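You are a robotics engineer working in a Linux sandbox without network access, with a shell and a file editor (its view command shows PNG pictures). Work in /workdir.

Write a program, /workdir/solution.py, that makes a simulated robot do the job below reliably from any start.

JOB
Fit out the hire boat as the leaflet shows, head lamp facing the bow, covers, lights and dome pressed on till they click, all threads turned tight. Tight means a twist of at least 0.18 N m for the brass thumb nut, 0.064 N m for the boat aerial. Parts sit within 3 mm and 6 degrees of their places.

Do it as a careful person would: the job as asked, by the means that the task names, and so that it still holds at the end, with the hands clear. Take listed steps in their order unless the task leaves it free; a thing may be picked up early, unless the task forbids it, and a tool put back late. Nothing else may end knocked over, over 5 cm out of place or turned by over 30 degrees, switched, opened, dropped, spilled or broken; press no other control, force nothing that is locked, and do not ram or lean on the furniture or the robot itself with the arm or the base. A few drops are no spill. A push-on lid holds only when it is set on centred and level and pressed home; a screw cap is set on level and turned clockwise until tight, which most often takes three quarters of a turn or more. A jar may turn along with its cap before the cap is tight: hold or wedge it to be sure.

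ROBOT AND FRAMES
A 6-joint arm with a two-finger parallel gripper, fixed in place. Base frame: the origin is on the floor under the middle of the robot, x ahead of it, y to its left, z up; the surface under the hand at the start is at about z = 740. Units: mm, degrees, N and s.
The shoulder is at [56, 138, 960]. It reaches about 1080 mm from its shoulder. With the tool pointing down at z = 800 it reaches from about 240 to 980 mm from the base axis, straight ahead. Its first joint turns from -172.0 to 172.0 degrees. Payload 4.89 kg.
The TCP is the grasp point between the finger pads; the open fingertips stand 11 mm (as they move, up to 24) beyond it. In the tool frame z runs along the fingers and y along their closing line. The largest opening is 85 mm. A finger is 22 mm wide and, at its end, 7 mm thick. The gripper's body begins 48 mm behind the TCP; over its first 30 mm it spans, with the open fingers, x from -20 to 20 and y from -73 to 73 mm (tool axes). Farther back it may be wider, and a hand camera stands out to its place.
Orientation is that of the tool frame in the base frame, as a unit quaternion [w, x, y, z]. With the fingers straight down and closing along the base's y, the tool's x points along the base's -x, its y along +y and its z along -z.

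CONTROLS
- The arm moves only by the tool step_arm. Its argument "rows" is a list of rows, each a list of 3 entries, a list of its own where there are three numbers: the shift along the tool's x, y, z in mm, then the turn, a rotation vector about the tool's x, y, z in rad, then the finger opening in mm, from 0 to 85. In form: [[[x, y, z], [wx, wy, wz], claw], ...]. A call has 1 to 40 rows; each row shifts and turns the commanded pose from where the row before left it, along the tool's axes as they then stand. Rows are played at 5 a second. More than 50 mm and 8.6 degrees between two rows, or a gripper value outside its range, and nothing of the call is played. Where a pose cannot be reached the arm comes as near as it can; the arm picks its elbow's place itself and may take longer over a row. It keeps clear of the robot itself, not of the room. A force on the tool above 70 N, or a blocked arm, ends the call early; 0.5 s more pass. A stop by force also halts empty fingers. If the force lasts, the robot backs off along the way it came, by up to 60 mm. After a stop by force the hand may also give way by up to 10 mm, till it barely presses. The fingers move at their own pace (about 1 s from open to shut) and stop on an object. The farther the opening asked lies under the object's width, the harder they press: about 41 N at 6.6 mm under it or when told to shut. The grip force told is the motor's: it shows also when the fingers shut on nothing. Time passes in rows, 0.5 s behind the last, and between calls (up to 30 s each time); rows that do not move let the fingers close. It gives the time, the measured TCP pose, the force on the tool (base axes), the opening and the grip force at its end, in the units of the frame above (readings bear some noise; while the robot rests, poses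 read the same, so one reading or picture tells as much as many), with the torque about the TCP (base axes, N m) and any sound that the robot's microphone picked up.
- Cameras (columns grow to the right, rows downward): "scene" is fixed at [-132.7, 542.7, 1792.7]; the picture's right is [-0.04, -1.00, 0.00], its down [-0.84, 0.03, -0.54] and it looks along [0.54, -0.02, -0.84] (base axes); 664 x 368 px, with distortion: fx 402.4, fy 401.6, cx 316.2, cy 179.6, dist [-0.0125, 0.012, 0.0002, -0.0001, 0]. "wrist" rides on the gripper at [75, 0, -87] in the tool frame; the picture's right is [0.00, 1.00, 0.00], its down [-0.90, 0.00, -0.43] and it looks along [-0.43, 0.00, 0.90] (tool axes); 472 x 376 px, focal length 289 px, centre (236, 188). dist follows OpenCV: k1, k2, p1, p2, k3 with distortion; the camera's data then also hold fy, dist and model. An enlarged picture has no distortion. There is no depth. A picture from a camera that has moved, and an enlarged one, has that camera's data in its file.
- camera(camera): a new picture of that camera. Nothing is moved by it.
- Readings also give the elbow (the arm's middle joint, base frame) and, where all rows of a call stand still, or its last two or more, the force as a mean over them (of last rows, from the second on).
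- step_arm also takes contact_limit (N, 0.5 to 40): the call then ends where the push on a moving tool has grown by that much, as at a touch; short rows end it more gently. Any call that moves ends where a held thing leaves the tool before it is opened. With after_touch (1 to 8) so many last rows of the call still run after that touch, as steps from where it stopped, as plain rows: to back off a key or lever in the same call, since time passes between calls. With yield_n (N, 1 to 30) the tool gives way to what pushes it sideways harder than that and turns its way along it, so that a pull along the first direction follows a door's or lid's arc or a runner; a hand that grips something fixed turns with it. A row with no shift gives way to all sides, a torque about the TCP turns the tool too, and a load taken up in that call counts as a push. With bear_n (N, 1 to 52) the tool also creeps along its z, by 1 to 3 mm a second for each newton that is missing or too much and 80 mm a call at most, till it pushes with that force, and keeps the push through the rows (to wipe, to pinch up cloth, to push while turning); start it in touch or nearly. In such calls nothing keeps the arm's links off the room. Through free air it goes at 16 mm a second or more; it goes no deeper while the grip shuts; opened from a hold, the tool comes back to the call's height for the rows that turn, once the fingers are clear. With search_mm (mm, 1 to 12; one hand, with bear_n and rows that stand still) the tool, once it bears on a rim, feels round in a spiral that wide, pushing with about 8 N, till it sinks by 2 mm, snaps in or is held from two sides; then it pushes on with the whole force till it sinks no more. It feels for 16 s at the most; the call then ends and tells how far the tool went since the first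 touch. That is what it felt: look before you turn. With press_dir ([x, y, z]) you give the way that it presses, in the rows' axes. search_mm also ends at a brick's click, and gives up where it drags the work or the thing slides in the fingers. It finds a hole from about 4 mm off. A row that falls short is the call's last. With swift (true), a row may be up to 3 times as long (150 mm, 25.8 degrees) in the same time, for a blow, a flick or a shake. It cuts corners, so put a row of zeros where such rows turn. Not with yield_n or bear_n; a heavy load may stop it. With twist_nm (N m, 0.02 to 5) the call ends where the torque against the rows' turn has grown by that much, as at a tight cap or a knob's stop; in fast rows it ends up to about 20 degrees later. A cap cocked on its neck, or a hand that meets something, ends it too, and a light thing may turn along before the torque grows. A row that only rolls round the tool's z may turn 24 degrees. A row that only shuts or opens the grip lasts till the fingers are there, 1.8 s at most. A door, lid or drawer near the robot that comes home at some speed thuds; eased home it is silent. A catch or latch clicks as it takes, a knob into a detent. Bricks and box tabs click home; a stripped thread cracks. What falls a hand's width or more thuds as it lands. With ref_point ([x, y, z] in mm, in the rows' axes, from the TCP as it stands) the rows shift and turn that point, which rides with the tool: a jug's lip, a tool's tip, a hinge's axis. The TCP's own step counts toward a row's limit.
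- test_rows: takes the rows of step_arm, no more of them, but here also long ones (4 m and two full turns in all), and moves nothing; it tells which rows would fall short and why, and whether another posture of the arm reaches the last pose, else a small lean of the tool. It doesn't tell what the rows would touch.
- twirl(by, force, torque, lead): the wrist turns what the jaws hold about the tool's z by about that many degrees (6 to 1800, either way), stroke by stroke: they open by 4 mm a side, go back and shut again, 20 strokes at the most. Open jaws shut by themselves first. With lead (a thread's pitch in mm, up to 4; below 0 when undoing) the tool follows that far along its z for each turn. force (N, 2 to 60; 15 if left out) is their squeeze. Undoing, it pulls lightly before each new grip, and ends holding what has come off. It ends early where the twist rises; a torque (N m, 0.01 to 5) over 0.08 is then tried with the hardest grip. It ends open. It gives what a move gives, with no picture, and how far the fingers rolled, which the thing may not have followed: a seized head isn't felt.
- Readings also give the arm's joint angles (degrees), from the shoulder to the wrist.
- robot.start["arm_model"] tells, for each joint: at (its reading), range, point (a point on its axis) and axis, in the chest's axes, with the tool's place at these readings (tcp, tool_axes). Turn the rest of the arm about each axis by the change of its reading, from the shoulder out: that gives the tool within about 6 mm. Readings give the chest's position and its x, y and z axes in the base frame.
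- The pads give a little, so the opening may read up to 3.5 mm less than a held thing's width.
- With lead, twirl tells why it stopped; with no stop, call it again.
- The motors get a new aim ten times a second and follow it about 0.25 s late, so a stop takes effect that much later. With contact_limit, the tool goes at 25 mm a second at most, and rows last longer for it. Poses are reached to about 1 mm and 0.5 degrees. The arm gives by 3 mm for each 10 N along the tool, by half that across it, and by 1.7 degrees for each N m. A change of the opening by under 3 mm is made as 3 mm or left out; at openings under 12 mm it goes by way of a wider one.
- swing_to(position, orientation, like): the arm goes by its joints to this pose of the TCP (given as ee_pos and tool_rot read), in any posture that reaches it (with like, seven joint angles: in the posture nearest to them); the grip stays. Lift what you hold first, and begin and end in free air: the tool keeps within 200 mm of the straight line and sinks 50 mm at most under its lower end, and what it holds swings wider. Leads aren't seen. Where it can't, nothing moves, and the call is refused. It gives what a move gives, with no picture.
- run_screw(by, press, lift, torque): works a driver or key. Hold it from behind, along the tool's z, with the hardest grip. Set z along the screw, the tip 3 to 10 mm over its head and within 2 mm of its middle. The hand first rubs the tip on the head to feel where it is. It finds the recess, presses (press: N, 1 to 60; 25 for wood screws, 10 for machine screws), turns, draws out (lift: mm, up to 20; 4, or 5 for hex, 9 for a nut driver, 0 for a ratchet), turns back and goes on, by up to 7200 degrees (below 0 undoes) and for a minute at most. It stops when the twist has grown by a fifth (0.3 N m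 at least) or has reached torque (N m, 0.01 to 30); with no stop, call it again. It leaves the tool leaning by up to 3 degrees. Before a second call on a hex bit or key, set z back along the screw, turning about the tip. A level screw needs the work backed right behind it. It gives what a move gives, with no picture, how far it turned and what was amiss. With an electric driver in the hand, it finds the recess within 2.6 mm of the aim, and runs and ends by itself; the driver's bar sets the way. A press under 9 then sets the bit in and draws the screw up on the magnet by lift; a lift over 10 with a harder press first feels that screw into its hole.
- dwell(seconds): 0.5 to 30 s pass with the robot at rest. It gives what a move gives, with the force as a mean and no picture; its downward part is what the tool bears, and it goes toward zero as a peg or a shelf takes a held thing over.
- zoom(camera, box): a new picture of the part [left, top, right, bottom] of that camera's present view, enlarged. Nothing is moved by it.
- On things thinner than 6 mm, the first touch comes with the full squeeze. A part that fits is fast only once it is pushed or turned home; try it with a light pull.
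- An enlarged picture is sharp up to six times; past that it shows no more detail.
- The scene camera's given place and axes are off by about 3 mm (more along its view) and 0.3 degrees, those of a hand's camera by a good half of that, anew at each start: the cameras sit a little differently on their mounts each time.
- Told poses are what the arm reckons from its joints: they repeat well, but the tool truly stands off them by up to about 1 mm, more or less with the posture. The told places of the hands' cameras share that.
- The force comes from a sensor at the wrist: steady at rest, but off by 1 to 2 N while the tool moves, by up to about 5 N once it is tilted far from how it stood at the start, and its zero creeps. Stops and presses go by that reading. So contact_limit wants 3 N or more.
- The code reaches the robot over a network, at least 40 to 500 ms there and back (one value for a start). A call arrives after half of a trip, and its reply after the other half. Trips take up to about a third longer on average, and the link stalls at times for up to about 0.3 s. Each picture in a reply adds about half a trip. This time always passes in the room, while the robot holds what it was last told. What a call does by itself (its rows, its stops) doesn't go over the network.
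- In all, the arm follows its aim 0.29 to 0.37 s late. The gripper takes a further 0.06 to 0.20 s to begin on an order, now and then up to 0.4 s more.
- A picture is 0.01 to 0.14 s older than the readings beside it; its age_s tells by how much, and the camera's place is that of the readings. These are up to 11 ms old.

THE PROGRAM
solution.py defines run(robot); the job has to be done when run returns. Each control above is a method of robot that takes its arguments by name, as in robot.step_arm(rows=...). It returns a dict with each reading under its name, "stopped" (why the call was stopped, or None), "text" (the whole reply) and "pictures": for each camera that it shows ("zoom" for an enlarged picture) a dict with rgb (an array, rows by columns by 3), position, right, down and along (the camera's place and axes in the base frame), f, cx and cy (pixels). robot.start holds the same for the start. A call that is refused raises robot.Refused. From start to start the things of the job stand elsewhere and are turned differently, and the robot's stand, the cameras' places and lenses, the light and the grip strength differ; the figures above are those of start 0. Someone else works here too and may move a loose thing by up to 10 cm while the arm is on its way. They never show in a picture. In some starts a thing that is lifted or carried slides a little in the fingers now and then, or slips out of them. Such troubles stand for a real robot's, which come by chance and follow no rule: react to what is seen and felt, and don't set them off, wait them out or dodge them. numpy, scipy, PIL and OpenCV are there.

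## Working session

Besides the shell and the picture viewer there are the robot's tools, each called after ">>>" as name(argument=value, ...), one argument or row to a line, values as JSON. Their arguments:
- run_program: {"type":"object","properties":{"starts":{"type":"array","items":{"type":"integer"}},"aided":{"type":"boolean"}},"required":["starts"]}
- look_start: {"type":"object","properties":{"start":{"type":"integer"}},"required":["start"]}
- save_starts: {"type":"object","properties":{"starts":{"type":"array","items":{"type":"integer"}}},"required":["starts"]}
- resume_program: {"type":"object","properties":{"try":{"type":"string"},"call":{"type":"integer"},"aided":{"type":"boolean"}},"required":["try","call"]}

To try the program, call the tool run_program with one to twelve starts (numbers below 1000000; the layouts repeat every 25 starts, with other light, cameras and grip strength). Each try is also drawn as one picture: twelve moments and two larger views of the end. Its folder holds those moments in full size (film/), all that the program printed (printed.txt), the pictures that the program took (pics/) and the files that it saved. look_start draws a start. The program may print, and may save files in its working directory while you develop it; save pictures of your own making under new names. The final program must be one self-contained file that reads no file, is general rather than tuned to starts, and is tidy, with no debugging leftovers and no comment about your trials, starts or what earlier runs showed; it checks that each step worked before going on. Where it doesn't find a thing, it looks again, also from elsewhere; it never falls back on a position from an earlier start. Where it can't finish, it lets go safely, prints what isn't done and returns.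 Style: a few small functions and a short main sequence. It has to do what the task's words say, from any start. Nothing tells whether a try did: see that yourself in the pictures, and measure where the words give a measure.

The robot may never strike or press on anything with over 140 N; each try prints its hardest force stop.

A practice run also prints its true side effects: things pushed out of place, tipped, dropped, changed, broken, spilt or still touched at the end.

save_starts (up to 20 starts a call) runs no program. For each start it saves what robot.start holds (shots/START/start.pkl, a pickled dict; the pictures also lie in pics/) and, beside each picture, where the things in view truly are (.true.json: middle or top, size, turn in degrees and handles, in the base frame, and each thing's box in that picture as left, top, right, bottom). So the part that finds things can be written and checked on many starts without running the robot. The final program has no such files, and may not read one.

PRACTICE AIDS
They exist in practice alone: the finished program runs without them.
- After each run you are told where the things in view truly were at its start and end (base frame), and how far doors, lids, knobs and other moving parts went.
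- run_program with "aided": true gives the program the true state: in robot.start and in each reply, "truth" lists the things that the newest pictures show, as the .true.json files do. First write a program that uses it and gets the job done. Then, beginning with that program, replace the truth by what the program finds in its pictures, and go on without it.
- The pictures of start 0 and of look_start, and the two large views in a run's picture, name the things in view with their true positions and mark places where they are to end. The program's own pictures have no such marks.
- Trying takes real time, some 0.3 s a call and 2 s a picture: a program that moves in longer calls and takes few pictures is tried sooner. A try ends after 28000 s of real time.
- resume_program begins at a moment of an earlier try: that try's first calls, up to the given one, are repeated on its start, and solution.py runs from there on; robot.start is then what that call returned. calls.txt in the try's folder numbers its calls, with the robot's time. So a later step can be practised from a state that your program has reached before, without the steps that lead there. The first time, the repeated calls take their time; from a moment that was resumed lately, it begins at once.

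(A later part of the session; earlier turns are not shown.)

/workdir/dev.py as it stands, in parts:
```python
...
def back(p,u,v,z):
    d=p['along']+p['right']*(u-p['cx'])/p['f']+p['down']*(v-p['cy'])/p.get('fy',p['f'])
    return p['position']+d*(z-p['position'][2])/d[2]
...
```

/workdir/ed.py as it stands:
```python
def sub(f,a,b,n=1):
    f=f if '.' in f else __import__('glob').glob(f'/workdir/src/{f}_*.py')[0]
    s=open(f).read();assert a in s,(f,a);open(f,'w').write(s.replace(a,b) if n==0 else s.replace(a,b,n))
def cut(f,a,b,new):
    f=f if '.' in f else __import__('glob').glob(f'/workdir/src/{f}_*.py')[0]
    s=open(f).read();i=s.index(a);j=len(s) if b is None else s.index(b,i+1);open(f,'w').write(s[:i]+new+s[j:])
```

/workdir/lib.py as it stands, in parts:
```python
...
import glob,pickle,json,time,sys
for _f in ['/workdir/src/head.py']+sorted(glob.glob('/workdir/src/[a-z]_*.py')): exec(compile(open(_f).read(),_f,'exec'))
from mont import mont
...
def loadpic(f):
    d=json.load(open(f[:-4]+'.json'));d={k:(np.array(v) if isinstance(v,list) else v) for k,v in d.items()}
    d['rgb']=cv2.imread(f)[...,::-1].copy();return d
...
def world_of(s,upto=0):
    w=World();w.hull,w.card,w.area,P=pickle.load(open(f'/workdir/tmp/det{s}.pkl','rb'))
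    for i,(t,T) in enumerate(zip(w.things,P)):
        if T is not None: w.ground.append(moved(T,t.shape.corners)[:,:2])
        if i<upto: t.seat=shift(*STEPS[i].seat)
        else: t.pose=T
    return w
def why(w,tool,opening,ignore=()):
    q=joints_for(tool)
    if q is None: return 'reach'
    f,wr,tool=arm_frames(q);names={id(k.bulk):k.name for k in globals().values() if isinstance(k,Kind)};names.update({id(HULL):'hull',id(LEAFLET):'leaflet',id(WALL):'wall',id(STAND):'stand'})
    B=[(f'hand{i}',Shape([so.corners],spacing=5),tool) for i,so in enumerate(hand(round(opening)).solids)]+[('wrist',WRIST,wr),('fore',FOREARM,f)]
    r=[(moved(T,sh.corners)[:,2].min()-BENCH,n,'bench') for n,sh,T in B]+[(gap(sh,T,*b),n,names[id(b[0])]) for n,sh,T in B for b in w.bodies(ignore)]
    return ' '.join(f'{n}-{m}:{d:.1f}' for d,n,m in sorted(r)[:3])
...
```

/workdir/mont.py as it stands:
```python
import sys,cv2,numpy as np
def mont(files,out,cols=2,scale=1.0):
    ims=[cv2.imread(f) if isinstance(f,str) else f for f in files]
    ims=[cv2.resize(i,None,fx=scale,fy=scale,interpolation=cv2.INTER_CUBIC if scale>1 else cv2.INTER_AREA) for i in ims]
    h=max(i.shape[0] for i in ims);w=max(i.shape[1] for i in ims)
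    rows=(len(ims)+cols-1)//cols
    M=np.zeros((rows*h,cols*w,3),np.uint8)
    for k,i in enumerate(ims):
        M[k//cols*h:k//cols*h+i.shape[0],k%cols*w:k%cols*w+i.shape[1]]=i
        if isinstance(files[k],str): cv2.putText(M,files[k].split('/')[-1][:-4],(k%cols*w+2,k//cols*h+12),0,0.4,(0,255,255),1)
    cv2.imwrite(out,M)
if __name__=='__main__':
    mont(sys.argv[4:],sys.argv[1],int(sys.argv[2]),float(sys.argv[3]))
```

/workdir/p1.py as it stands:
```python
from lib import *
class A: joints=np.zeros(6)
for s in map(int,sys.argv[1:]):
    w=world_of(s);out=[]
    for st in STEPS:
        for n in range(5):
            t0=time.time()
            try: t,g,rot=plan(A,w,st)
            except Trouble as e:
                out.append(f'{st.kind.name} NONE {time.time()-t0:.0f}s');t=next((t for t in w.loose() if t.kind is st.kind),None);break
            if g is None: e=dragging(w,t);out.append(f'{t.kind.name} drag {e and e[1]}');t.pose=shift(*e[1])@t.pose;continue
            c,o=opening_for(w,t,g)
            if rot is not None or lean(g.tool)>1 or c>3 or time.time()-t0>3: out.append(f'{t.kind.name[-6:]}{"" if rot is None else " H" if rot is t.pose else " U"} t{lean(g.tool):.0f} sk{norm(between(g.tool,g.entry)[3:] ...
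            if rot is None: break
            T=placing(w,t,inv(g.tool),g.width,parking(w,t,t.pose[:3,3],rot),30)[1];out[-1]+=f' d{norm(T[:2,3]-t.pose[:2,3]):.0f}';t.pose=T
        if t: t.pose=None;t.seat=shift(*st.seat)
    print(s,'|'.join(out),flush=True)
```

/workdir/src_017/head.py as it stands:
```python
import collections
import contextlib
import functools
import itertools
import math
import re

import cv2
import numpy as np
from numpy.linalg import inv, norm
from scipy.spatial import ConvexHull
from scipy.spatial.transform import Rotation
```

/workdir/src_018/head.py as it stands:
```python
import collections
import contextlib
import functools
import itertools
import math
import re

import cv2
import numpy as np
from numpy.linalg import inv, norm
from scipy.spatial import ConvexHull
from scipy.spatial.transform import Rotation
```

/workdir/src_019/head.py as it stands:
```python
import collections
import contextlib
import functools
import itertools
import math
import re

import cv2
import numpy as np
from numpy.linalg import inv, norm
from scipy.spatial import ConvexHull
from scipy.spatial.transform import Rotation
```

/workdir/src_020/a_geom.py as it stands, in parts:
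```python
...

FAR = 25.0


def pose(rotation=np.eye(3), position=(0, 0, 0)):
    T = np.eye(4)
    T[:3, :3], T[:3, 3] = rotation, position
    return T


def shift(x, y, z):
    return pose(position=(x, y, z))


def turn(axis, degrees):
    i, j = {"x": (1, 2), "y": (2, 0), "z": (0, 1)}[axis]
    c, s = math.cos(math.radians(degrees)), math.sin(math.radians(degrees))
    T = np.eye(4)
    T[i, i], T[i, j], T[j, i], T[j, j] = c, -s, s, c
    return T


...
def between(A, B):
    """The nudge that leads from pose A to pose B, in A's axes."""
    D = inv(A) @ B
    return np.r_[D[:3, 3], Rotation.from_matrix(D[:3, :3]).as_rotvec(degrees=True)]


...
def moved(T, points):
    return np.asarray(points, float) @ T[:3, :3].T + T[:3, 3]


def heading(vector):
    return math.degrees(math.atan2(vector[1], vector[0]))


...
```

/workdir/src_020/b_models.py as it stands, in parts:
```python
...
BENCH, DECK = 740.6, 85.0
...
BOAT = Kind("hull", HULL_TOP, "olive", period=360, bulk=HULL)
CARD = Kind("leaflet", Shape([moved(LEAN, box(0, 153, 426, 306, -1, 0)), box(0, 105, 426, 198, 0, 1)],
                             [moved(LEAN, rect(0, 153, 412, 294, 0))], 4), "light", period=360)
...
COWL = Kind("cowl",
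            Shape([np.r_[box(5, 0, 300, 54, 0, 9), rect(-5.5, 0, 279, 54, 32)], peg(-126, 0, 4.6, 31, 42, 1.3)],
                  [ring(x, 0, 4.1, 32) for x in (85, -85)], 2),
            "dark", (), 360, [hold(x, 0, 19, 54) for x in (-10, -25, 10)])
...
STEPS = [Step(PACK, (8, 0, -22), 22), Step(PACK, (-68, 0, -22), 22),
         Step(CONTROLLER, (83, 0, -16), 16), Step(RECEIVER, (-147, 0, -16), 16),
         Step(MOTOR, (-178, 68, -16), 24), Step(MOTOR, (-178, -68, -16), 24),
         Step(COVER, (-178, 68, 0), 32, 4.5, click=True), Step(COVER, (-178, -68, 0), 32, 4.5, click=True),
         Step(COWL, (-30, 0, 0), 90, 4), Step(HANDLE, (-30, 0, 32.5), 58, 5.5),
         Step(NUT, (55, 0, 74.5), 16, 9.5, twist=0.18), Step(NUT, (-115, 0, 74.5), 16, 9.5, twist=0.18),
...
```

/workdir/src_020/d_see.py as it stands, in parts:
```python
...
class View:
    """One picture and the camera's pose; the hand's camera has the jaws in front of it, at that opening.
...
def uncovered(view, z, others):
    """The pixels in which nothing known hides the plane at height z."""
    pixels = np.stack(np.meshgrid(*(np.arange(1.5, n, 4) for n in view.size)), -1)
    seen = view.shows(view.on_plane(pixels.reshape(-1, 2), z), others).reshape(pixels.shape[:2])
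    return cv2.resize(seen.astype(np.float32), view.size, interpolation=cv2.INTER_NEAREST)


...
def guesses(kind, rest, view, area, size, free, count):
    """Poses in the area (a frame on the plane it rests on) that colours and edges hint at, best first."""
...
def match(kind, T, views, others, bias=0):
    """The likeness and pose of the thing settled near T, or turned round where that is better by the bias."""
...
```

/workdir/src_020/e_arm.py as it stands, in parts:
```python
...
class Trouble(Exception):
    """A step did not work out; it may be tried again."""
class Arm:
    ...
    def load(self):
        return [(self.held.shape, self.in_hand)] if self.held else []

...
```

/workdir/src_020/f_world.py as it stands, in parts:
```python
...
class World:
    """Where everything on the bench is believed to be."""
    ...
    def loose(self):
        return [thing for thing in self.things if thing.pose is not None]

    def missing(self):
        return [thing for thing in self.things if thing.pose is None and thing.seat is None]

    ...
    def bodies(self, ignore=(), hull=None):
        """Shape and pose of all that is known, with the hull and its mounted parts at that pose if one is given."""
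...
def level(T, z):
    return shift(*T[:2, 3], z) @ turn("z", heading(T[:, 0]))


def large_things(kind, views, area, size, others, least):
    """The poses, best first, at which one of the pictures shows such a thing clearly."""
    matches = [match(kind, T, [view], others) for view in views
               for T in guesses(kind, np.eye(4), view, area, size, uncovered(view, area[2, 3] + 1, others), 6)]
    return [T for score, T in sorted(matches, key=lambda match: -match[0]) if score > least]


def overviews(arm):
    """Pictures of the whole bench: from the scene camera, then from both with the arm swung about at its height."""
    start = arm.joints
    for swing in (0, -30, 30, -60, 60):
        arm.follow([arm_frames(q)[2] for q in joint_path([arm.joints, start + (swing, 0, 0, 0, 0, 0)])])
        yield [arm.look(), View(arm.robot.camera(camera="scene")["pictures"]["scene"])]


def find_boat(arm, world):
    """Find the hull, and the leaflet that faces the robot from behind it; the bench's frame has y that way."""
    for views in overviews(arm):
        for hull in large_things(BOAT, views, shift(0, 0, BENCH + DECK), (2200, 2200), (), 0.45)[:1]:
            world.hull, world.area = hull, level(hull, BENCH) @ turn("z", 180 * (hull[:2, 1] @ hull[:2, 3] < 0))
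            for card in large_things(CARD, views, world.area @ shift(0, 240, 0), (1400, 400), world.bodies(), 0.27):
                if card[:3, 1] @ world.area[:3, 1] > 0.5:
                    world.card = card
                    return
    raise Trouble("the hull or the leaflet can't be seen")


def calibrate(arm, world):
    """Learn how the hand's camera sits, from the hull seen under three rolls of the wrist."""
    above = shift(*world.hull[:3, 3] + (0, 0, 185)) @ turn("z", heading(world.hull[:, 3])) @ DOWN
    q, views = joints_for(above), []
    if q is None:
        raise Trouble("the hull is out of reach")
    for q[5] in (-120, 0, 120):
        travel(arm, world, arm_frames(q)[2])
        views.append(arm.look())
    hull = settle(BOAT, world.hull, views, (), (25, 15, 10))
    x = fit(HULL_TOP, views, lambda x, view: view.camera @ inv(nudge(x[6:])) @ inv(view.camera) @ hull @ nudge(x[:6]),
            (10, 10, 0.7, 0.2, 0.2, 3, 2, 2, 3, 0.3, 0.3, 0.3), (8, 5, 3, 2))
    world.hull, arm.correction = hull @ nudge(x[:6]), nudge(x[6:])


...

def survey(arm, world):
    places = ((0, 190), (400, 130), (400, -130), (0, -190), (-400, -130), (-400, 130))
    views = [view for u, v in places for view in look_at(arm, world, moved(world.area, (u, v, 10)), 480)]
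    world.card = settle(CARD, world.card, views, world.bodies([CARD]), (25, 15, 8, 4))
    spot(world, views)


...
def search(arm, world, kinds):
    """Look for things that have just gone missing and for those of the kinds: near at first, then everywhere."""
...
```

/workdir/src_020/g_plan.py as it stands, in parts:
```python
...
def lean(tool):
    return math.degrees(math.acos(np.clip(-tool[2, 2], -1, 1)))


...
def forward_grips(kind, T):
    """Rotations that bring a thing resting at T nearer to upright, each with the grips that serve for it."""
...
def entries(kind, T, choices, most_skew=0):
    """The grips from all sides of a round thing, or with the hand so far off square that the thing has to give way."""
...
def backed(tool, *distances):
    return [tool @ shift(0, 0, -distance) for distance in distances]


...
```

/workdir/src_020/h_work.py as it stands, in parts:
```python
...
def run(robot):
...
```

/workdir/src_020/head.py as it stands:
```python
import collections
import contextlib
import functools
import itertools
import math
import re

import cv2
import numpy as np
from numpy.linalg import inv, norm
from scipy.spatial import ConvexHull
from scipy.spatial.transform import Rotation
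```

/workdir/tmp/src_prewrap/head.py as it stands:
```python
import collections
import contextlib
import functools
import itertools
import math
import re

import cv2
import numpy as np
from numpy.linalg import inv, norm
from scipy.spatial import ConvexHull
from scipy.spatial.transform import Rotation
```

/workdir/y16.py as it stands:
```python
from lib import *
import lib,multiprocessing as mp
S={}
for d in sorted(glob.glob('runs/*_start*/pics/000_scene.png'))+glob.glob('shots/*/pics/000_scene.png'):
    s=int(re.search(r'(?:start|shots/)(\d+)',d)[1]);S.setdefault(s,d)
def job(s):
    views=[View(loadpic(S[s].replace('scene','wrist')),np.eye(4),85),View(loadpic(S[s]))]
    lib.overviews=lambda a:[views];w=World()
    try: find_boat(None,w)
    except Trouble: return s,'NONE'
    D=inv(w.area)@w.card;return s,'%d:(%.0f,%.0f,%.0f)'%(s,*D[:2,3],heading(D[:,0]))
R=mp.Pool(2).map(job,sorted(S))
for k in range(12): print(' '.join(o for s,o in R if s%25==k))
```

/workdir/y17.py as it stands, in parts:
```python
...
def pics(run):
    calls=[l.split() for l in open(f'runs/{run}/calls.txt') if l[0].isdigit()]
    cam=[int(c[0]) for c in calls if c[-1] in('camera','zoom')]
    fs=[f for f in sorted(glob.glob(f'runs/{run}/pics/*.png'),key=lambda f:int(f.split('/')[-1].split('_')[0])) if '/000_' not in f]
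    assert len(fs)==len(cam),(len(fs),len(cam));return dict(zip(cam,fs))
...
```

```bash
cd /workdir; python3 - <<'E'
import cv2,numpy as np
ims=[cv2.resize(cv2.imread(f'shots/{s}/pics/000_scene.png'),(996,552),interpolation=cv2.INTER_CUBIC) for s in (23,19)]
cv2.imwrite('tmp/a.png',np.vstack(ims))
ims=[cv2.resize(cv2.imread(f'shots/{s}/pics/000_scene.png'),(398,221),interpolation=cv2.INTER_AREA) for s in range(24)]
for s,im in enumerate(ims): cv2.putText(im,str(s),(4,18),0,.6,(0,255,255),2)
cv2.imwrite('tmp/b.png',np.vstack([np.hstack(ims[k:k+4]) for k in range(0,24,4)]))
E
python3 - <<'E'
import json,numpy as np
for s in range(24):
    T=json.load(open(f'/workdir/shots/{s}/pics/000_scene.true.json'))['things']
    print(s,[(t['name'][:9],t.get('centre',t.get('middle'))[:2],t.get('turn')) for t in T if any(k in t['name'] for k in('hull','leaf','cowl'))],len(T))
print(T[0])
E
```

```text
0 [('hire boat', [562.0, 421.0], None), ('boat cowl', [338.0, 388.0], None)] 16
1 [('hire boat', [591.0, 383.0], None), ('boat cowl', [373.0, 368.0], None)] 16
2 [('hire boat', [544.0, 479.0], None), ('boat cowl', [338.0, 409.0], None)] 16
3 [('hire boat', [631.0, 431.0], None), ('boat cowl', [399.0, 357.0], None)] 16
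4 [('hire boat', [627.0, 268.0], None), ('boat cowl', [399.0, 248.0], None)] 16
5 [('hire boat', [669.0, 324.0], None), ('boat cowl', [477.0, 299.0], None)] 16
6 [('hire boat', [371.0, -443.0], None), ('boat cowl', [334.0, -235.0], None)] 16
7 [('hire boat', [540.0, 488.0], None), ('boat cowl', [291.0, 426.0], None)] 16
8 [('hire boat', [693.0, 424.0], None), ('boat cowl', [549.0, 339.0], None)] 16
9 [('hire boat', [586.0, 451.0], None), ('boat cowl', [380.0, 424.0], None)] 16
10 [('hire boat', [658.0, 410.0], None), ('boat cowl', [315.0, 434.0], None)] 16
11 [('hire boat', [564.0, 430.0], None), ('boat cowl', [379.0, 388.0], None)] 16
12 [('hire boat', [562.0, 350.0], None), ('boat cowl', [365.0, 281.0], None)] 16
13 [('hire boat', [663.0, 383.0], None), ('boat cowl', [441.0, 376.0], None)] 16
14 [('hire boat', [595.0, 50.0], None), ('boat cowl', [440.0, 97.0], None)] 16
15 [('hire boat', [600.0, 417.0], None), ('boat cowl', [363.0, 383.0], None)] 16
16 [('hire boat', [668.0, 315.0], None), ('boat cowl', [434.0, 280.0], None)] 16
17 [('hire boat', [442.0, 440.0], None), ('boat cowl', [221.0, 402.0], None)] 16
18 [('hire boat', [532.0, 376.0], None), ('boat cowl', [309.0, 348.0], None)] 16
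19 [('hire boat', [655.0, -24.0], None), ('boat cowl', [456.0, 58.0], None)] 16
20 [('hire boat', [649.0, 314.0], None), ('boat cowl', [452.0, 260.0], None)] 16
21 [('hire boat', [670.0, 368.0], None), ('boat cowl', [448.0, 340.0], None)] 16
22 [('hire boat', [646.0, 332.0], None), ('boat cowl', [406.0, 334.0], None)] 16
23 [('hire boat', [741.0, 520.0], None), ('boat cowl', [515.0, 292.0], None)] 16
{'name': 'hire boat hull', 'centre': [741.0, 520.0, 827.0], 'size': [450.0, 210.0, 174.0], 'yaw': 51.0, 'tilt': 0, 'foot_top_z': [740.0, 914.0], 'box': [218, 106, 351, 197]}
```

View /workdir/tmp/a.png

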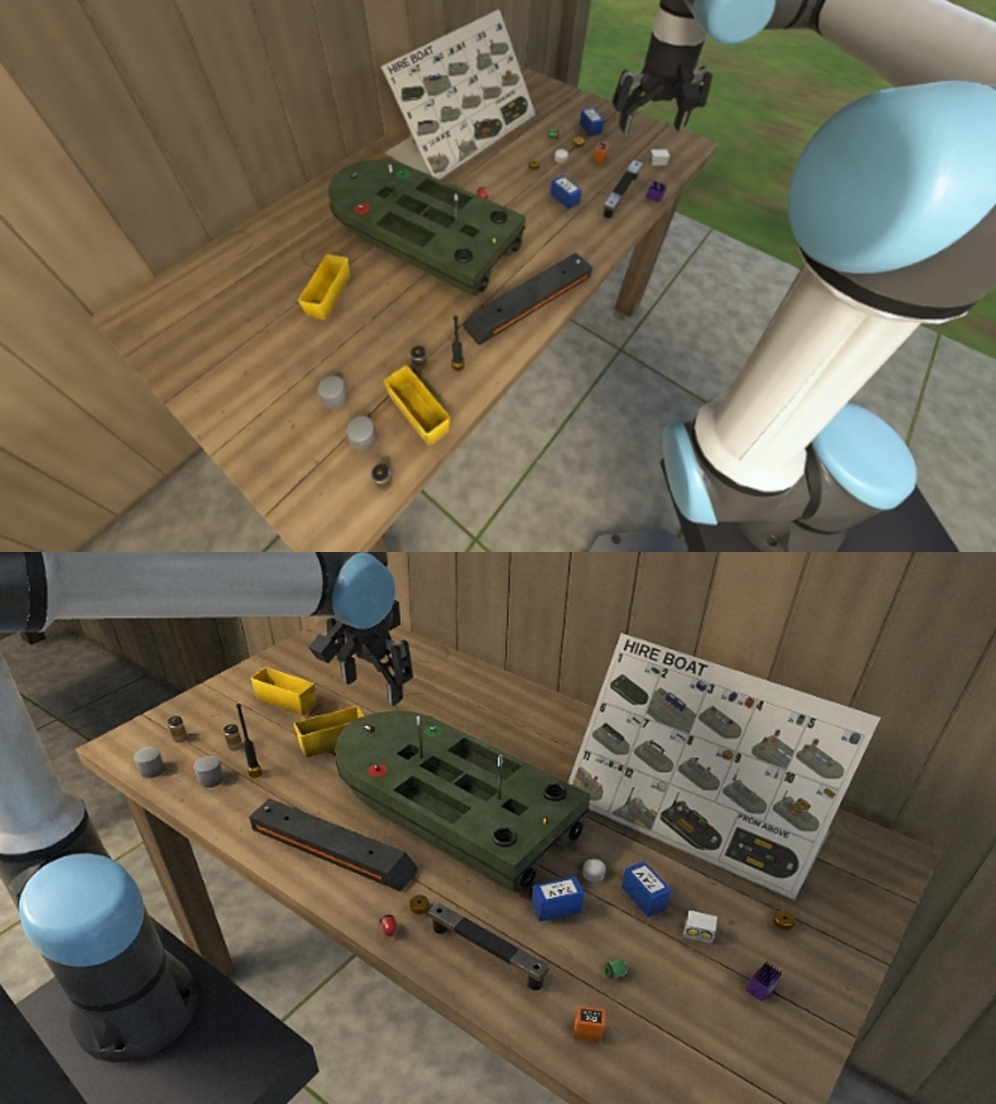

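View /workdir/tmp/b.png

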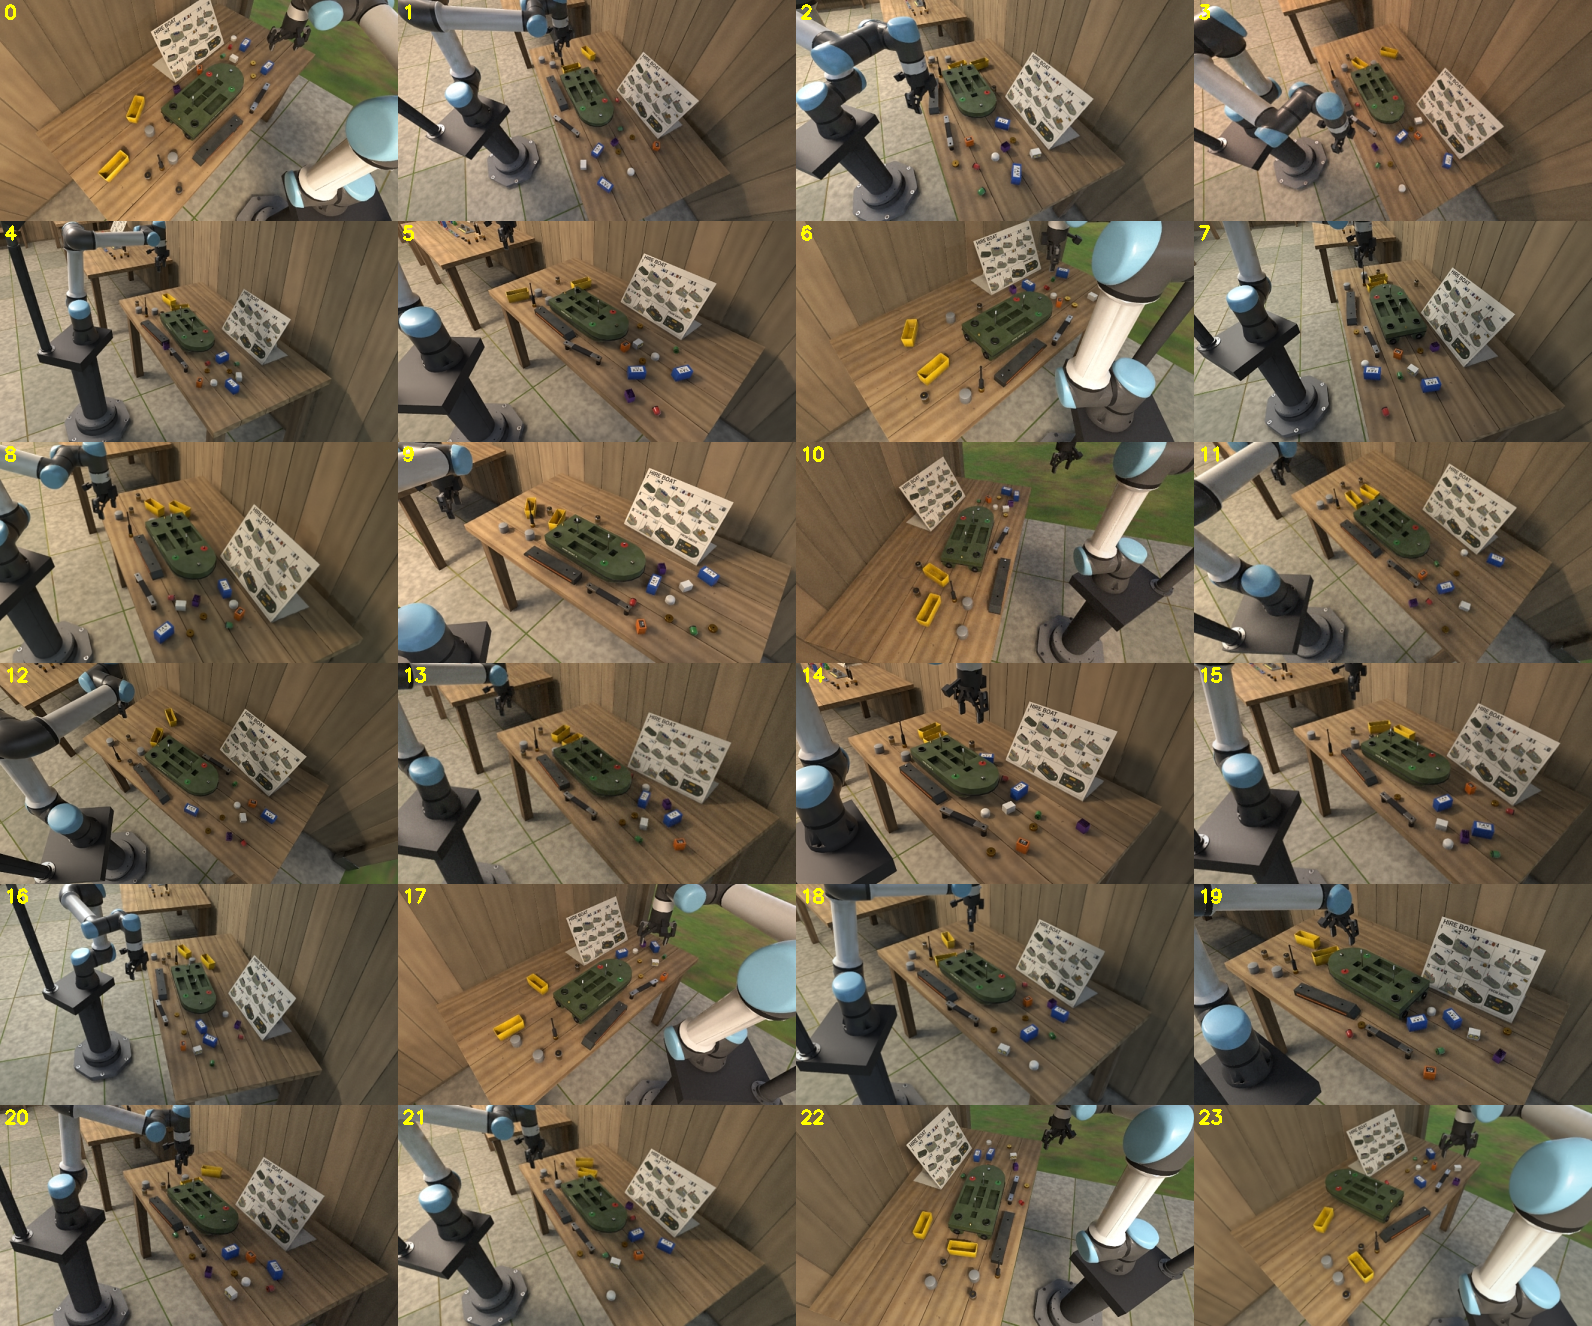

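```bash
cd /workdir; python3 - <<'E'
from ed import *
cut('f','def large_things','def overviews','''def large_things(kind, views, area, size, others, least):
    """The likeness and pose of each such thing that one of the pictures shows clearly."""
    matches = [match(kind, T, [view], others) for view in views
               for T in guesses(kind, np.eye(4), view, area, size, uncovered(view, area[2, 3] + 1, others), 6)]
    return [(score, T) for score, T in matches if score > least]


''')
cut('f','def find_boat','def calibrate','''def find_boat(arm, world):
    """Find the hull, which lies along the bench or across it, and the leaflet that faces the robot from the back.

    The bench's frame has its y toward the back and its origin half a beam behind the hull's near side.
    """
    for views in overviews(arm):
        hulls = large_things(BOAT, views, shift(0, 0, BENCH + DECK), (2200, 2200), (), 0.45)
        if hulls:
            world.hull = max(hulls, key=SCORE)[1]
            areas = [level(world.hull, BENCH) @ turn("z", 90 * k) @ shift(0, -120 * (k % 2), 0) for k in range(4)]
            cards = [(score, card, area) for area in areas if area[:2, 1] @ world.hull[:2, 3] > 0 for score, card
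                     in large_things(CARD, views, area @ shift(0, 240, 0), (1400, 400), world.bodies(), 0.27)
                     if card[:3, 1] @ area[:3, 1] > 0.7]
            if cards:
                _, world.card, world.area = max(cards, key=SCORE)
                return
    raise Trouble("the hull or the leaflet can't be seen")


''')
sub('a','FAR = 25.0\n','FAR = 25.0\nSCORE = operator.itemgetter(0)\n')
sub('src/head.py','import math\n','import math\nimport operator\n')
sub('y16.py','range(12)','range(25)')
sub('y16.py',"return s,'%d:(%.0f,%.0f,%.0f)'%(s,*D[:2,3],heading(D[:,0]))","R=inv(w.area)[:2,3];return s,'%d:(%.0f,%.0f,%.0f)'%(s,*D[:2,3],heading(D[:,0]))+(' R(%.0f,%.0f) a%.0f'%(*R,heading(w.area[:,0])) if s<25 else '')")
E
grep -n "key=lambda \(match\|pair\)" src/*.py | cut -c1-170; time python3 y16.py
```

```text
src/d_see.py:267:        return max(((evidence(kind, T, views, others), T) for T in poses), key=lambda pair: pair[0])
src/f_world.py:119:    return [(kind, T) for _, T, kind in sorted(matches, key=lambda match: -match[0])]
src/f_world.py:169:            score, T = max(itertools.starmap(fitted, itertools.product(offsets, yaws)), key=lambda match: match[0])
src/g_plan.py:89:    for cost, option in sorted(options, key=lambda pair: pair[0]):
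src/h_work.py:74:    arm.in_hand = max(fits, key=lambda pair: pair[0])[1]
0:(193,207,-1) R(-100,-694) a-45 25:(183,201,-1) 50:(187,197,-0) 75:(181,200,-1)
1:(195,235,3) R(-175,-679) a-43 26:(197,233,4) 51:(199,236,5) 76:(195,224,4) 101:(195,235,4)
2:(288,194,0) R(-51,-724) a-45 27:(293,196,1) 52:(292,196,1) 77:(291,195,1) 102:(290,196,1)
3:(354,206,3) R(-132,-751) a-46 28:(360,206,3) 53:(354,208,3) 78:(353,207,3) 103:(358,208,4)
4:(220,244,2) R(-216,-641) a-47 29:(214,243,1) 54:(218,249,2) 79:(215,251,2)
5:(190,239,-6) R(-253,-693) a-45 30:(194,240,-5) 55:(184,255,-4) 80:(193,240,-5) 105:(189,239,-4)
6:(290,246,1) R(-31,-575) a-137 31:(292,253,-1) 56:(296,252,1) 81:(295,263,1) 106:(306,257,0)
7:(229,182,4) R(-15,-734) a-46 32:(228,178,4) 57:(230,177,4) 82:(229,175,3) 107:(233,176,3)
8:(302,146,-3) R(-229,-776) a-43 58:(301,147,-2) 83:(299,151,-1)
9:(158,263,-6) R(-78,-738) a-46 59:(158,263,-7) 84:(156,261,-7) 109:(155,256,-6)
10:(219,197,-15) R(-225,-738) a-40 60:(223,199,-15) 85:(220,199,-17)
11:(193,238,-6) R(-102,-702) a-44 61:(187,220,-4) 86:(194,239,-4) 111:(196,238,-6)
12:(261,230,-12) R(-161,-637) a-44
13:(245,232,13) R(-209,-739) a-44
14:(258,263,2) R(49,-593) a-90
15:(290,170,-15) R(-199,-703) a-39
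16:(248,241,7) R(-255,-687) a-45
17:(307,199,-2) R(-22,-625) a-43
18:(215,243,-3) R(-97,-645) a-46
19:(351,147,4) R(-10,-654) a-91
20:(216,193,-4) R(-270,-667) a-42
21:(163,242,-1) R(-227,-732) a-44
22:(252,213,-10) R(-274,-676) a-41
23:(370,154,-8) R(-254,-743) a-38

real	4m17.732s
user	8m8.838s
sys	0m2.305s
```

```bash
cd /workdir; head -50 p2.py p3.py p4.py | cut -c1-220; ls tmp/det*
```

```text
==> p2.py <==
# planner on fallen parts: p2.py mode kinds...
from t6 import *
class A: joints=np.zeros(6)
def play(w,th,verbose=True):
    st=STEPS[w.things.index(th)];out=[];keep=[(t,t.kind) for t in w.loose() if t.kind is th.kind and t is not th]
    for t,k in keep: t.kind=CARD
    ok=False
    for n in range(6):
        t0=time.time();t,g,rot=plan(A,w,st);c0=cls(t.pose)
        if g is None:
            e=dragging(w,t)
            if e is None: out.append(f'{c0}:NONE');break
            t.pose=shift(*e[1])@t.pose;out.append(f'{c0}:drag{norm(e[1]):.0f}/{lean(e[0]):.0f}')
        elif rot is None: out.append(f'M{round(lean(g.tool)) or ""}');ok=True;break
        else:
            out.append(f'{c0}:{"H" if rot is t.pose else "U"}{lean(g.tool):.0f}'+(f's{g.skew}' if g.skew else ''))
            t.pose=placing(w,t,inv(g.tool),g.width,parking(w,t,t.pose[:3,3],rot),30)[1]
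        if time.time()-t0>8: out[-1]+=f'({time.time()-t0:.0f}s)'
    for t,k in keep: t.kind=k
    return ok,' '.join(out)
if __name__=='__main__':
  for d in drops():
    t=d['truth'];f=f"tmp/lie_{d['id'].replace('/','_')}.pkl"
    if not any(a in d['kind'] for a in sys.argv[1:]) or not os.path.exists(f) or t['foot_top_z'][0]>750: continue
    w=world_d(d);th=w.things[d['index']];th.pose=pickle.load(open(f,'rb'))
    for i,o in enumerate(w.things[:d['index']]): o.pose,o.seat=None,shift(*STEPS[i].seat)
    ok,s=play(w,th)
    if s!='M' and (not ok or len(s.split())>3 or '(' in s or 'drag' in s or 'top' in s or th.kind in (HOPPER,HANDLE,AERIAL)): print(d['id'],d['kind'][-6:],s,'' if ok else 'FAIL',flush=True)

==> p3.py <==
# planner on random falls: p3.py seed count
from p2 import *
def case(seed):
    rng=np.random.default_rng(seed);s=int(rng.integers(12));i=int(rng.integers(19));w=world_of(s,i);th=w.things[i];K=th.kind
    if th.pose is None: return None
    was=th.pose[:2,3].copy();th.pose=None;L=K.landings()
    if K is COWL: L=L[:1]
    if K in (MOTOR,AERIAL,GREEN,RED): L=L[1:2]
    if K in (HOPPER,HANDLE): L=[T for T in L if abs(T[2,0])<.5 and T[2,2]>-.5]
    for _ in range(500):
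        p=was+(w.hull[:2,3]-was)*rng.uniform(0,.5)+rng.normal(0,50,2);T=shift(*p,BENCH)@turn('z',rng.uniform(0,360))@L[rng.integers(len(L))]
        if min(gap(K.shape,T,*b) for b in w.bodies())>0 and moved(inv(w.area),T[:3,3])[1]>-235: th.pose=T;w.ground.append(moved(T,K.shape.middle)[:2]);return s,i,w,th
if __name__=='__main__':
  for seed in range(int(sys.argv[1]),int(sys.argv[2])):
    c=case(seed)
    if not c: continue
    s,i,w,th=c;g=min(gap(th.shape,th.pose,*b) for b in w.bodies([th]));t0=time.time();ok,o=play(w,th)
    print(seed,th.kind.name[-6:],f'g{g:.0f}',o,'' if ok else 'FAIL',flush=True)

==> p4.py <==
# planner on upside-down hoppers
from p2 import *
for seed in range(int(sys.argv[1]),int(sys.argv[2])):
    rng=np.random.default_rng(seed);s=int(rng.integers(12));i=13+seed%2;w=world_of(s,i);th=w.things[i];K=th.kind
    was=th.pose[:2,3].copy();th.pose=None;L=[T for T in K.landings() if T[2,2]<-.5]
    for _ in range(500):
        p=was+(w.hull[:2,3]-was)*rng.uniform(0,.5)+rng.normal(0,50,2);T=shift(*p,BENCH)@turn('z',rng.uniform(0,360))@L[0]
        if min(gap(K.shape,T,*b) for b in w.bodies())>0 and moved(inv(w.area),T[:3,3])[1]>-235: th.pose=T;break
    print(seed,play(w,th),flush=True)
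tmp/det0.pkl
tmp/det1.pkl
tmp/det10.pkl
tmp/det11.pkl
tmp/det2.pkl
tmp/det3.pkl
tmp/det4.pkl
tmp/det5.pkl
tmp/det6.pkl
tmp/det7.pkl
tmp/det8.pkl
tmp/det9.pkl
```

```bash
cd /workdir; python3 - <<'E'
from ed import *
sub('d',"key=lambda pair: pair[0])","key=SCORE)")
sub('f',"sorted(matches, key=lambda match: -match[0])","sorted(matches, key=SCORE, reverse=True)")
sub('f',"key=lambda match: match[0])","key=SCORE)")
sub('g',"key=lambda pair: pair[0])","key=SCORE)")
sub('h',"key=lambda pair: pair[0])","key=SCORE)")
E
cat > y20.py <<'E'
# det files from a run's first pictures
from y17 import *
import lib,multiprocessing as mp
def job(run):
    s=int(run.split('start')[1]);F=list(pics(run).values())[1:]
    class A:
        correction=np.eye(4);joints=np.zeros(6)
        def look(a): return View(loadpic(F.pop(0)),a.correction,85)
    def ov(a):
        while 1: yield [a.look(),View(loadpic(F.pop(0)))]
    lib.overviews=ov;lib.travel=lambda *a:None;lib.look_at=lambda a,*k:[a.look()]
    a,w=A(),World();find_boat(a,w);calibrate(a,w);lib_survey(a,w)
    pickle.dump((w.hull,w.card,w.area,[t.pose for t in w.things]),open(f'tmp/det{s%25}.pkl','wb'))
    return s,[t.kind.name for t in w.missing()]
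exec(re.search(r'def survey.*?\n\n\n',open('src/f_world.py').read(),re.S)[0].replace('def survey','def lib_survey'),lib.__dict__);lib_survey=lib.lib_survey
print(mp.Pool(2).map(job,sys.argv[1:]))
E
time python3 y20.py 020_start{12..22}
```

```text
[(12, ['aerial']), (13, []), (14, []), (15, []), (16, []), (17, []), (18, []), (19, []), (20, []), (21, []), (22, [])]
real	5m56.461s
user	10m36.002s
sys	0m14.485s
```

```bash
cd /workdir; (python3 p1.py 20 12 13 14 15 16 > tmp/o1 2>&1 & python3 p1.py 17 18 19 21 22 > tmp/o2 2>&1; wait); cat tmp/o1 tmp/o2; python3 - <<'E'
from lib import *
w=world_of(20,8);t=w.things[8]
for u in w.loose(): print(u.kind.name,moved(inv(t.pose),u.pose[:3,3]).round())
print(between(t.pose,w.hull))
for g in entries(COWL,t.pose,forward_grips(COWL,t.pose)[0][1]):
    tool=t.pose@g.entry
    if g.cost<5 or g.cost==13: print(g.cost,round(lean(tool)),g.tool[:3,0].round(1),why(w,tool,61),'|',why(w,backed(tool,50)[0],61),'|',why(w,w.hull@shift(*STEPS[8].seat)@g.tool,62,[t]))
E
```

```text
20 r pack H t15 sk30 o39/0 4s d240| cover t0 sk60 o20/3 1s| cover t0 sk45 o20/3 1s|cowl H t15 sk30 o31/12 8s d44|hopper t4 sk0 o20/0 1s|hopper t3 sk0 o20/0 0s| light U t60 sk0 o20/1 0s d0| light H t105 sk30 o32/0 4s d297| light U t60 sk0 o20/1 0s d0
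12 r pack t15 sk0 o20/0 1s| cover t0 sk75 o20/3 1s| cover t0 sk45 o20/3 1s|handle t0 sk0 o7/7 1s|aerial NONE 0s|hopper t3 sk0 o20/0 0s|hopper t3 sk0 o20/0 0s| light H t90 sk0 o20/0 3s d176| light U t60 sk0 o20/1 0s d0| light U t60 sk0 o20/1 0s d144
13 r pack t15 sk0 o20/0 0s|roller t15 sk0 o20/0 0s|ceiver H t30 sk0 o20/0 2s d394| cover t0 sk60 o20/3 1s| cover t0 sk150 o20/3 0s|cowl drag [-11.97 -32.89   0.  ]|hopper t3 sk0 o20/1 0s|hopper t3 sk0 o20/1 0s| light U t60 sk0 o20/1 0s d233| light H t90 sk30 o33/1 4s d274| light U t60 sk0 o20/1 0s d40|dome t15 sk15 o20/1 5s
14  cover t0 sk75 o20/3 1s| cover t0 sk45 o20/3 1s|cowl drag [-30.31  17.5    0.  ]|hopper t4 sk0 o20/0 1s|hopper t3 sk0 o20/0 0s| light U t60 sk0 o20/1 0s d40| light U t60 sk0 o20/1 0s d40
15  cover t0 sk60 o20/3 1s| cover t0 sk75 o20/3 1s|cowl t0 sk0 o7/8 1s|mb nut H t15 sk0 o20/1 3s d253|hopper t3 sk0 o20/0 0s|hopper t4 sk0 o20/0 0s| light H t90 sk0 o20/0 2s d229| light U t60 sk0 o20/1 0s d0| light U t60 sk0 o20/1 0s d320
16 roller H t30 sk0 o20/0 2s d322| cover t0 sk45 o20/3 0s| cover t0 sk60 o20/3 1s|hopper t3 sk0 o20/0 0s|hopper t3 sk0 o20/0 0s| light U t60 sk0 o20/1 0s d330| light H t120 sk0 o20/1 2s d353| light U t60 sk0 o20/1 0s d0
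17  cover t0 sk75 o20/3 0s| cover t0 sk75 o20/3 1s|cowl t0 sk0 o7/8 1s|hopper t3 sk0 o20/0 0s|hopper t3 sk0 o20/0 0s| light U t60 sk0 o20/1 0s d57| light H t90 sk75 o34/1 13s d45| light U t60 sk0 o20/1 1s d0
18  cover t0 sk75 o20/3 1s| cover t0 sk75 o20/3 1s|cowl t0 sk0 o12/3 0s|hopper t3 sk0 o20/0 0s|hopper t3 sk0 o20/0 0s| light U t60 sk0 o20/1 0s d160| light H t90 sk0 o20/0 6s d238| light U t60 sk0 o20/1 0s d0
19  cover t0 sk45 o20/3 1s| cover t0 sk15 o20/3 1s|mb nut H t15 sk165 o20/1 2s d256|hopper t3 sk0 o20/0 0s|hopper t3 sk0 o20/0 0s| light U t60 sk0 o20/1 0s d0| light U t60 sk0 o20/1 0s d40|dome t15 sk105 o20/0 7s
21 r pack H t30 sk0 o20/0 2s d377|roller t15 sk0 o20/0 2s| cover t0 sk60 o20/3 1s| cover t0 sk75 o20/3 1s|cowl t0 sk0 o7/9 1s|hopper t3 sk0 o20/0 0s|hopper t3 sk0 o20/0 0s| light U t60 sk0 o20/1 0s d80| light H t90 sk0 o20/0 4s d298| light U t60 sk0 o20/1 0s d0
22 r pack t15 sk0 o20/0 1s|ceiver H t0 sk0 o20/0 2s d144| cover t0 sk60 o20/3 1s| cover t0 sk45 o20/3 1s|cowl drag [-11.97 -32.89   0.  ]|handle t0 sk0 o7/9 1s|mb nut H t15 sk165 o20/1 3s d291|hopper t3 sk0 o20/0 0s|hopper t3 sk0 o20/0 0s| light U t60 sk0 o20/2 0s d283| light H t90 sk0 o20/0 3s d14| light U t60 sk0 o20/1 0s d40|dome H t45 sk0 o20/1 1s d360
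cowl [0. 0. 0.]
handle [283.   9.   0.]
thumb nut [354. -52.   0.]
thumb nut [533.  47.   0.]
aerial [-154.  108.    0.]
hopper [-150.  261.    0.]
hopper [-221.  459.    0.]
head lamp [610. -33.   0.]
green light [175. -43.  12.]
red light [668. 105.  12.]
dome [592.  60.   0.]
[121.36 167.92  84.96  -0.04   0.    -2.  ]
0.0 15 [-1.   0.  -0.3] hand2-hull:-2.7 hand2-motor cover:3.1 hand0-cowl:3.5 | hand2-motor cover:5.0 hand2-hull:10.6 hand1-cowl:17.6 | hand0-hull:5.3 hand1-hull:5.3 hand0-power pack:13.1
3.0 15 [-1.   0.  -0.3] hand2-hull:-2.0 hand0-cowl:3.5 hand1-cowl:3.5 | hand2-motor cover:4.0 hand2-hull:11.8 hand0-hull:18.3 | hand1-hull:8.2 hand0-hull:8.2 hand0-power pack:13.1
13.0 15 [-1.   0.  -0.3] hand2-hull:0.1 hand1-cowl:3.5 hand0-cowl:3.5 | hand2-motor cover:5.4 hand2-hull:18.4 hand0-hull:19.0 | hand1-power pack:13.1 hand1-power pack:13.1 hand0-power pack:13.1
0.0 0 [-1.  0. -0.] hand2-hull:-2.9 hand0-cowl:3.5 hand1-cowl:3.5 | hand2-motor cover:6.4 hand2-hull:13.9 hand0-hull:17.8 | hand0-hull:7.8 hand1-hull:7.8 hand0-power pack:13.1
3.0 0 [-1.  0. -0.] hand2-hull:-2.2 hand0-cowl:3.5 hand1-cowl:3.5 | hand2-motor cover:8.0 hand2-hull:16.7 hand0-hull:17.8 | hand0-hull:10.8 hand1-hull:10.8 hand1-power pack:13.1
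13.0 0 [-1.  0. -0.] hand2-hull:-0.0 hand0-cowl:3.5 hand1-cowl:3.5 | hand2-motor cover:7.3 hand0-hull:18.4 hand2-hull:23.5 | hand0-power pack:13.1 hand0-power pack:13.1 hand1-power pack:13.1
0.0 15 [-1.   0.   0.3] hand2-hull:-4.5 hand1-cowl:3.5 hand0-cowl:3.5 | hand2-hull:8.9 hand0-hull:17.4 hand0-cowl:17.9 | hand0-hull:5.3 hand1-hull:5.3 hand1-power pack:13.1
3.0 15 [-1.   0.   0.3] hand2-hull:-3.9 hand1-cowl:3.5 hand0-cowl:3.5 | hand2-hull:11.8 hand0-hull:17.4 hand1-cowl:19.8 | hand0-hull:8.2 hand1-hull:8.2 hand0-power pack:13.1
13.0 15 [-1.   0.   0.3] hand2-hull:-2.1 hand1-cowl:3.5 hand0-cowl:3.5 | hand0-hull:17.4 hand2-hull:18.0 fore-aerial:25.0 | hand1-power pack:13.1 hand1-power pack:13.1 hand0-power pack:13.1
0.0 15 [ 1.  -0.  -0.3] hand3-hull:-5.2 hand1-cowl:3.5 hand0-cowl:3.5 | hand3-hull:8.9 hand1-hull:16.7 hand0-cowl:17.8 | hand0-hull:5.3 hand1-hull:5.3 hand0-power pack:13.1
3.0 15 [ 1.  -0.  -0.3] hand3-hull:-4.6 hand1-cowl:3.5 hand0-cowl:3.5 | hand3-hull:11.7 hand1-hull:16.7 hand0-cowl:19.9 | hand0-hull:8.2 hand1-hull:8.2 hand0-power pack:13.1
13.0 15 [ 1.  -0.  -0.3] hand3-hull:-2.4 hand0-cowl:3.5 hand1-cowl:3.5 | hand1-hull:16.7 hand3-hull:18.0 fore-aerial:25.0 | hand0-power pack:13.1 hand0-power pack:13.1 hand1-power pack:13.1
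0.0 0 [ 1. -0. -0.] hand3-hull:-3.5 hand1-cowl:3.5 hand0-cowl:3.5 | hand3-hull:13.9 hand1-hull:17.2 fore-aerial:25.0 | hand1-hull:7.8 hand0-hull:7.8 hand0-power pack:13.1
3.0 0 [ 1. -0. -0.] hand3-hull:-2.9 hand1-cowl:3.5 hand0-cowl:3.5 | hand3-hull:16.0 hand1-hull:17.2 fore-aerial:25.0 | hand0-hull:10.8 hand1-hull:10.8 hand1-power pack:13.1
13.0 0 [ 1. -0. -0.] hand3-hull:-0.7 hand0-cowl:3.5 hand1-cowl:3.5 | hand1-hull:17.7 hand3-hull:23.5 fore-aerial:25.0 | hand0-power pack:13.1 hand0-power pack:13.1 hand1-power pack:13.1
0.0 15 [ 1.  -0.   0.3] hand3-hull:-3.3 hand1-cowl:3.5 hand0-cowl:3.5 | hand3-motor cover:5.9 hand3-hull:10.6 hand1-cowl:17.6 | hand0-hull:5.3 hand1-hull:5.3 hand0-power pack:13.1
3.0 15 [ 1.  -0.   0.3] hand3-hull:-2.7 hand1-cowl:3.5 hand0-cowl:3.5 | hand3-motor cover:6.2 hand3-hull:11.8 hand1-hull:17.6 | hand1-hull:8.2 hand0-hull:8.2 hand1-power pack:13.1
13.0 15 [ 1.  -0.   0.3] hand3-hull:-0.5 hand1-cowl:3.5 hand0-cowl:3.5 | hand3-motor cover:6.8 hand3-hull:18.2 hand1-hull:18.3 | hand0-power pack:13.1 hand0-power pack:13.1 hand1-power pack:13.1
2.0 15 [-1.   0.  -0.3] hand2-hull:-2.2 hand2-motor cover:3.1 hand1-cowl:3.5 | hand2-motor cover:5.9 hand2-hull:10.6 hand0-cowl:17.8 | hand0-hull:5.3 hand1-hull:5.3 hand5-hull:9.5
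2.0 0 [-1.  0. -0.] hand2-hull:-2.4 hand0-cowl:3.5 hand1-cowl:3.5 | hand2-motor cover:6.4 hand2-hull:13.9 hand0-hull:18.3 | hand1-hull:7.8 hand0-hull:7.8 hand1-power pack:13.1
2.0 15 [-1.   0.   0.3] hand2-hull:-3.9 hand0-cowl:3.5 hand1-cowl:3.5 | hand2-motor cover:9.0 hand2-hull:9.4 hand1-cowl:17.6 | hand1-hull:5.3 hand0-hull:5.3 hand1-power pack:13.1
2.0 15 [ 1.  -0.  -0.3] hand3-hull:-5.5 hand0-cowl:3.5 hand1-cowl:3.5 | hand3-hull:8.9 hand1-hull:16.1 hand0-cowl:17.6 | hand0-hull:5.3 hand1-hull:5.3 hand5-hull:9.6
2.0 0 [ 1. -0. -0.] hand3-hull:-4.0 hand0-cowl:3.5 hand1-cowl:3.5 | hand3-hull:13.9 hand1-hull:16.7 fore-aerial:25.0 | hand0-hull:7.8 hand1-hull:7.8 hand0-power pack:13.1
2.0 15 [ 1.  -0.   0.3] hand3-hull:-3.8 hand1-cowl:3.5 hand0-cowl:3.5 | hand3-motor cover:7.3 hand3-hull:10.3 hand1-hull:17.1 | hand1-hull:5.3 hand0-hull:5.3 hand0-power pack:13.1
4.0 15 [-1.   0.  -0.3] hand2-hull:-3.3 hand0-cowl:3.5 hand1-cowl:3.5 | hand2-motor cover:5.9 hand2-hull:10.6 hand0-cowl:17.6 | hand1-hull:5.3 hand0-hull:5.3 hand7-hull:6.8
13.0 15 [-1.   0.  -0.3] hand2-hull:-1.4 hand0-cowl:3.5 hand1-cowl:3.5 | hand2-motor cover:6.2 hand2-hull:16.0 hand0-hull:18.2 | hand1-power pack:13.1 hand1-power pack:13.1 hand0-power pack:13.1
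4.0 0 [-1.  0. -0.] hand2-hull:-3.5 hand0-cowl:3.5 hand1-cowl:3.5 | hand2-hull:13.9 hand0-hull:17.2 fore-aerial:25.0 | hand0-hull:7.8 hand1-hull:7.8 hand0-power pack:13.1
13.0 0 [-1.  0. -0.] hand2-hull:-1.6 hand1-cowl:3.5 hand0-cowl:3.5 | hand0-hull:17.2 hand2-hull:19.5 fore-aerial:25.0 | hand0-power pack:13.1 hand0-power pack:13.1 hand1-power pack:13.1
4.0 15 [-1.   0.   0.3] hand2-hull:-5.2 hand1-cowl:3.5 hand0-cowl:3.5 | hand2-hull:8.9 hand0-hull:16.7 hand1-cowl:17.8 | hand6-hull:-1.5 hand1-hull:5.3 hand0-hull:5.3
13.0 15 [-1.   0.   0.3] hand2-hull:-3.2 hand0-cowl:3.5 hand1-cowl:3.5 | hand2-hull:15.3 hand0-hull:16.7 hand1-cowl:24.8 | hand6-hull:5.9 hand0-power pack:13.1 hand0-power pack:13.1
4.0 15 [ 1.  -0.  -0.3] hand3-hull:-4.5 hand0-cowl:3.5 hand1-cowl:3.5 | hand3-hull:8.9 hand1-hull:17.4 hand0-cowl:17.9 | hand0-hull:5.3 hand1-hull:5.3 hand7-hull:6.7
13.0 15 [ 1.  -0.  -0.3] hand3-hull:-2.6 hand0-cowl:3.5 hand1-cowl:3.5 | hand3-hull:16.0 hand1-hull:17.4 hand1-cowl:24.8 | hand1-power pack:13.1 hand1-power pack:13.1 hand0-power pack:13.1
4.0 0 [ 1. -0. -0.] hand3-hull:-2.9 hand1-cowl:3.5 hand0-cowl:3.5 | hand3-motor cover:6.4 hand3-hull:13.9 hand1-hull:17.8 | hand1-hull:7.8 hand0-hull:7.8 hand0-power pack:13.1
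13.0 0 [ 1. -0. -0.] hand3-hull:-0.9 hand1-cowl:3.5 hand0-cowl:3.5 | hand3-motor cover:6.7 hand1-hull:17.8 hand3-hull:19.5 | hand0-power pack:13.1 hand0-power pack:13.1 hand1-power pack:13.1
4.0 15 [ 1.  -0.   0.3] hand3-hull:-2.7 hand3-motor cover:3.1 hand0-cowl:3.5 | hand3-motor cover:5.0 hand3-hull:10.6 hand0-cowl:17.6 | hand6-hull:-1.5 hand0-hull:5.3 hand1-hull:5.3
13.0 15 [ 1.  -0.   0.3] hand3-hull:-0.7 hand1-cowl:3.5 hand0-cowl:3.5 | hand3-motor cover:5.6 hand3-hull:16.0 hand1-hull:18.9 | hand6-hull:5.9 hand0-power pack:13.1 hand0-power pack:13.1
```

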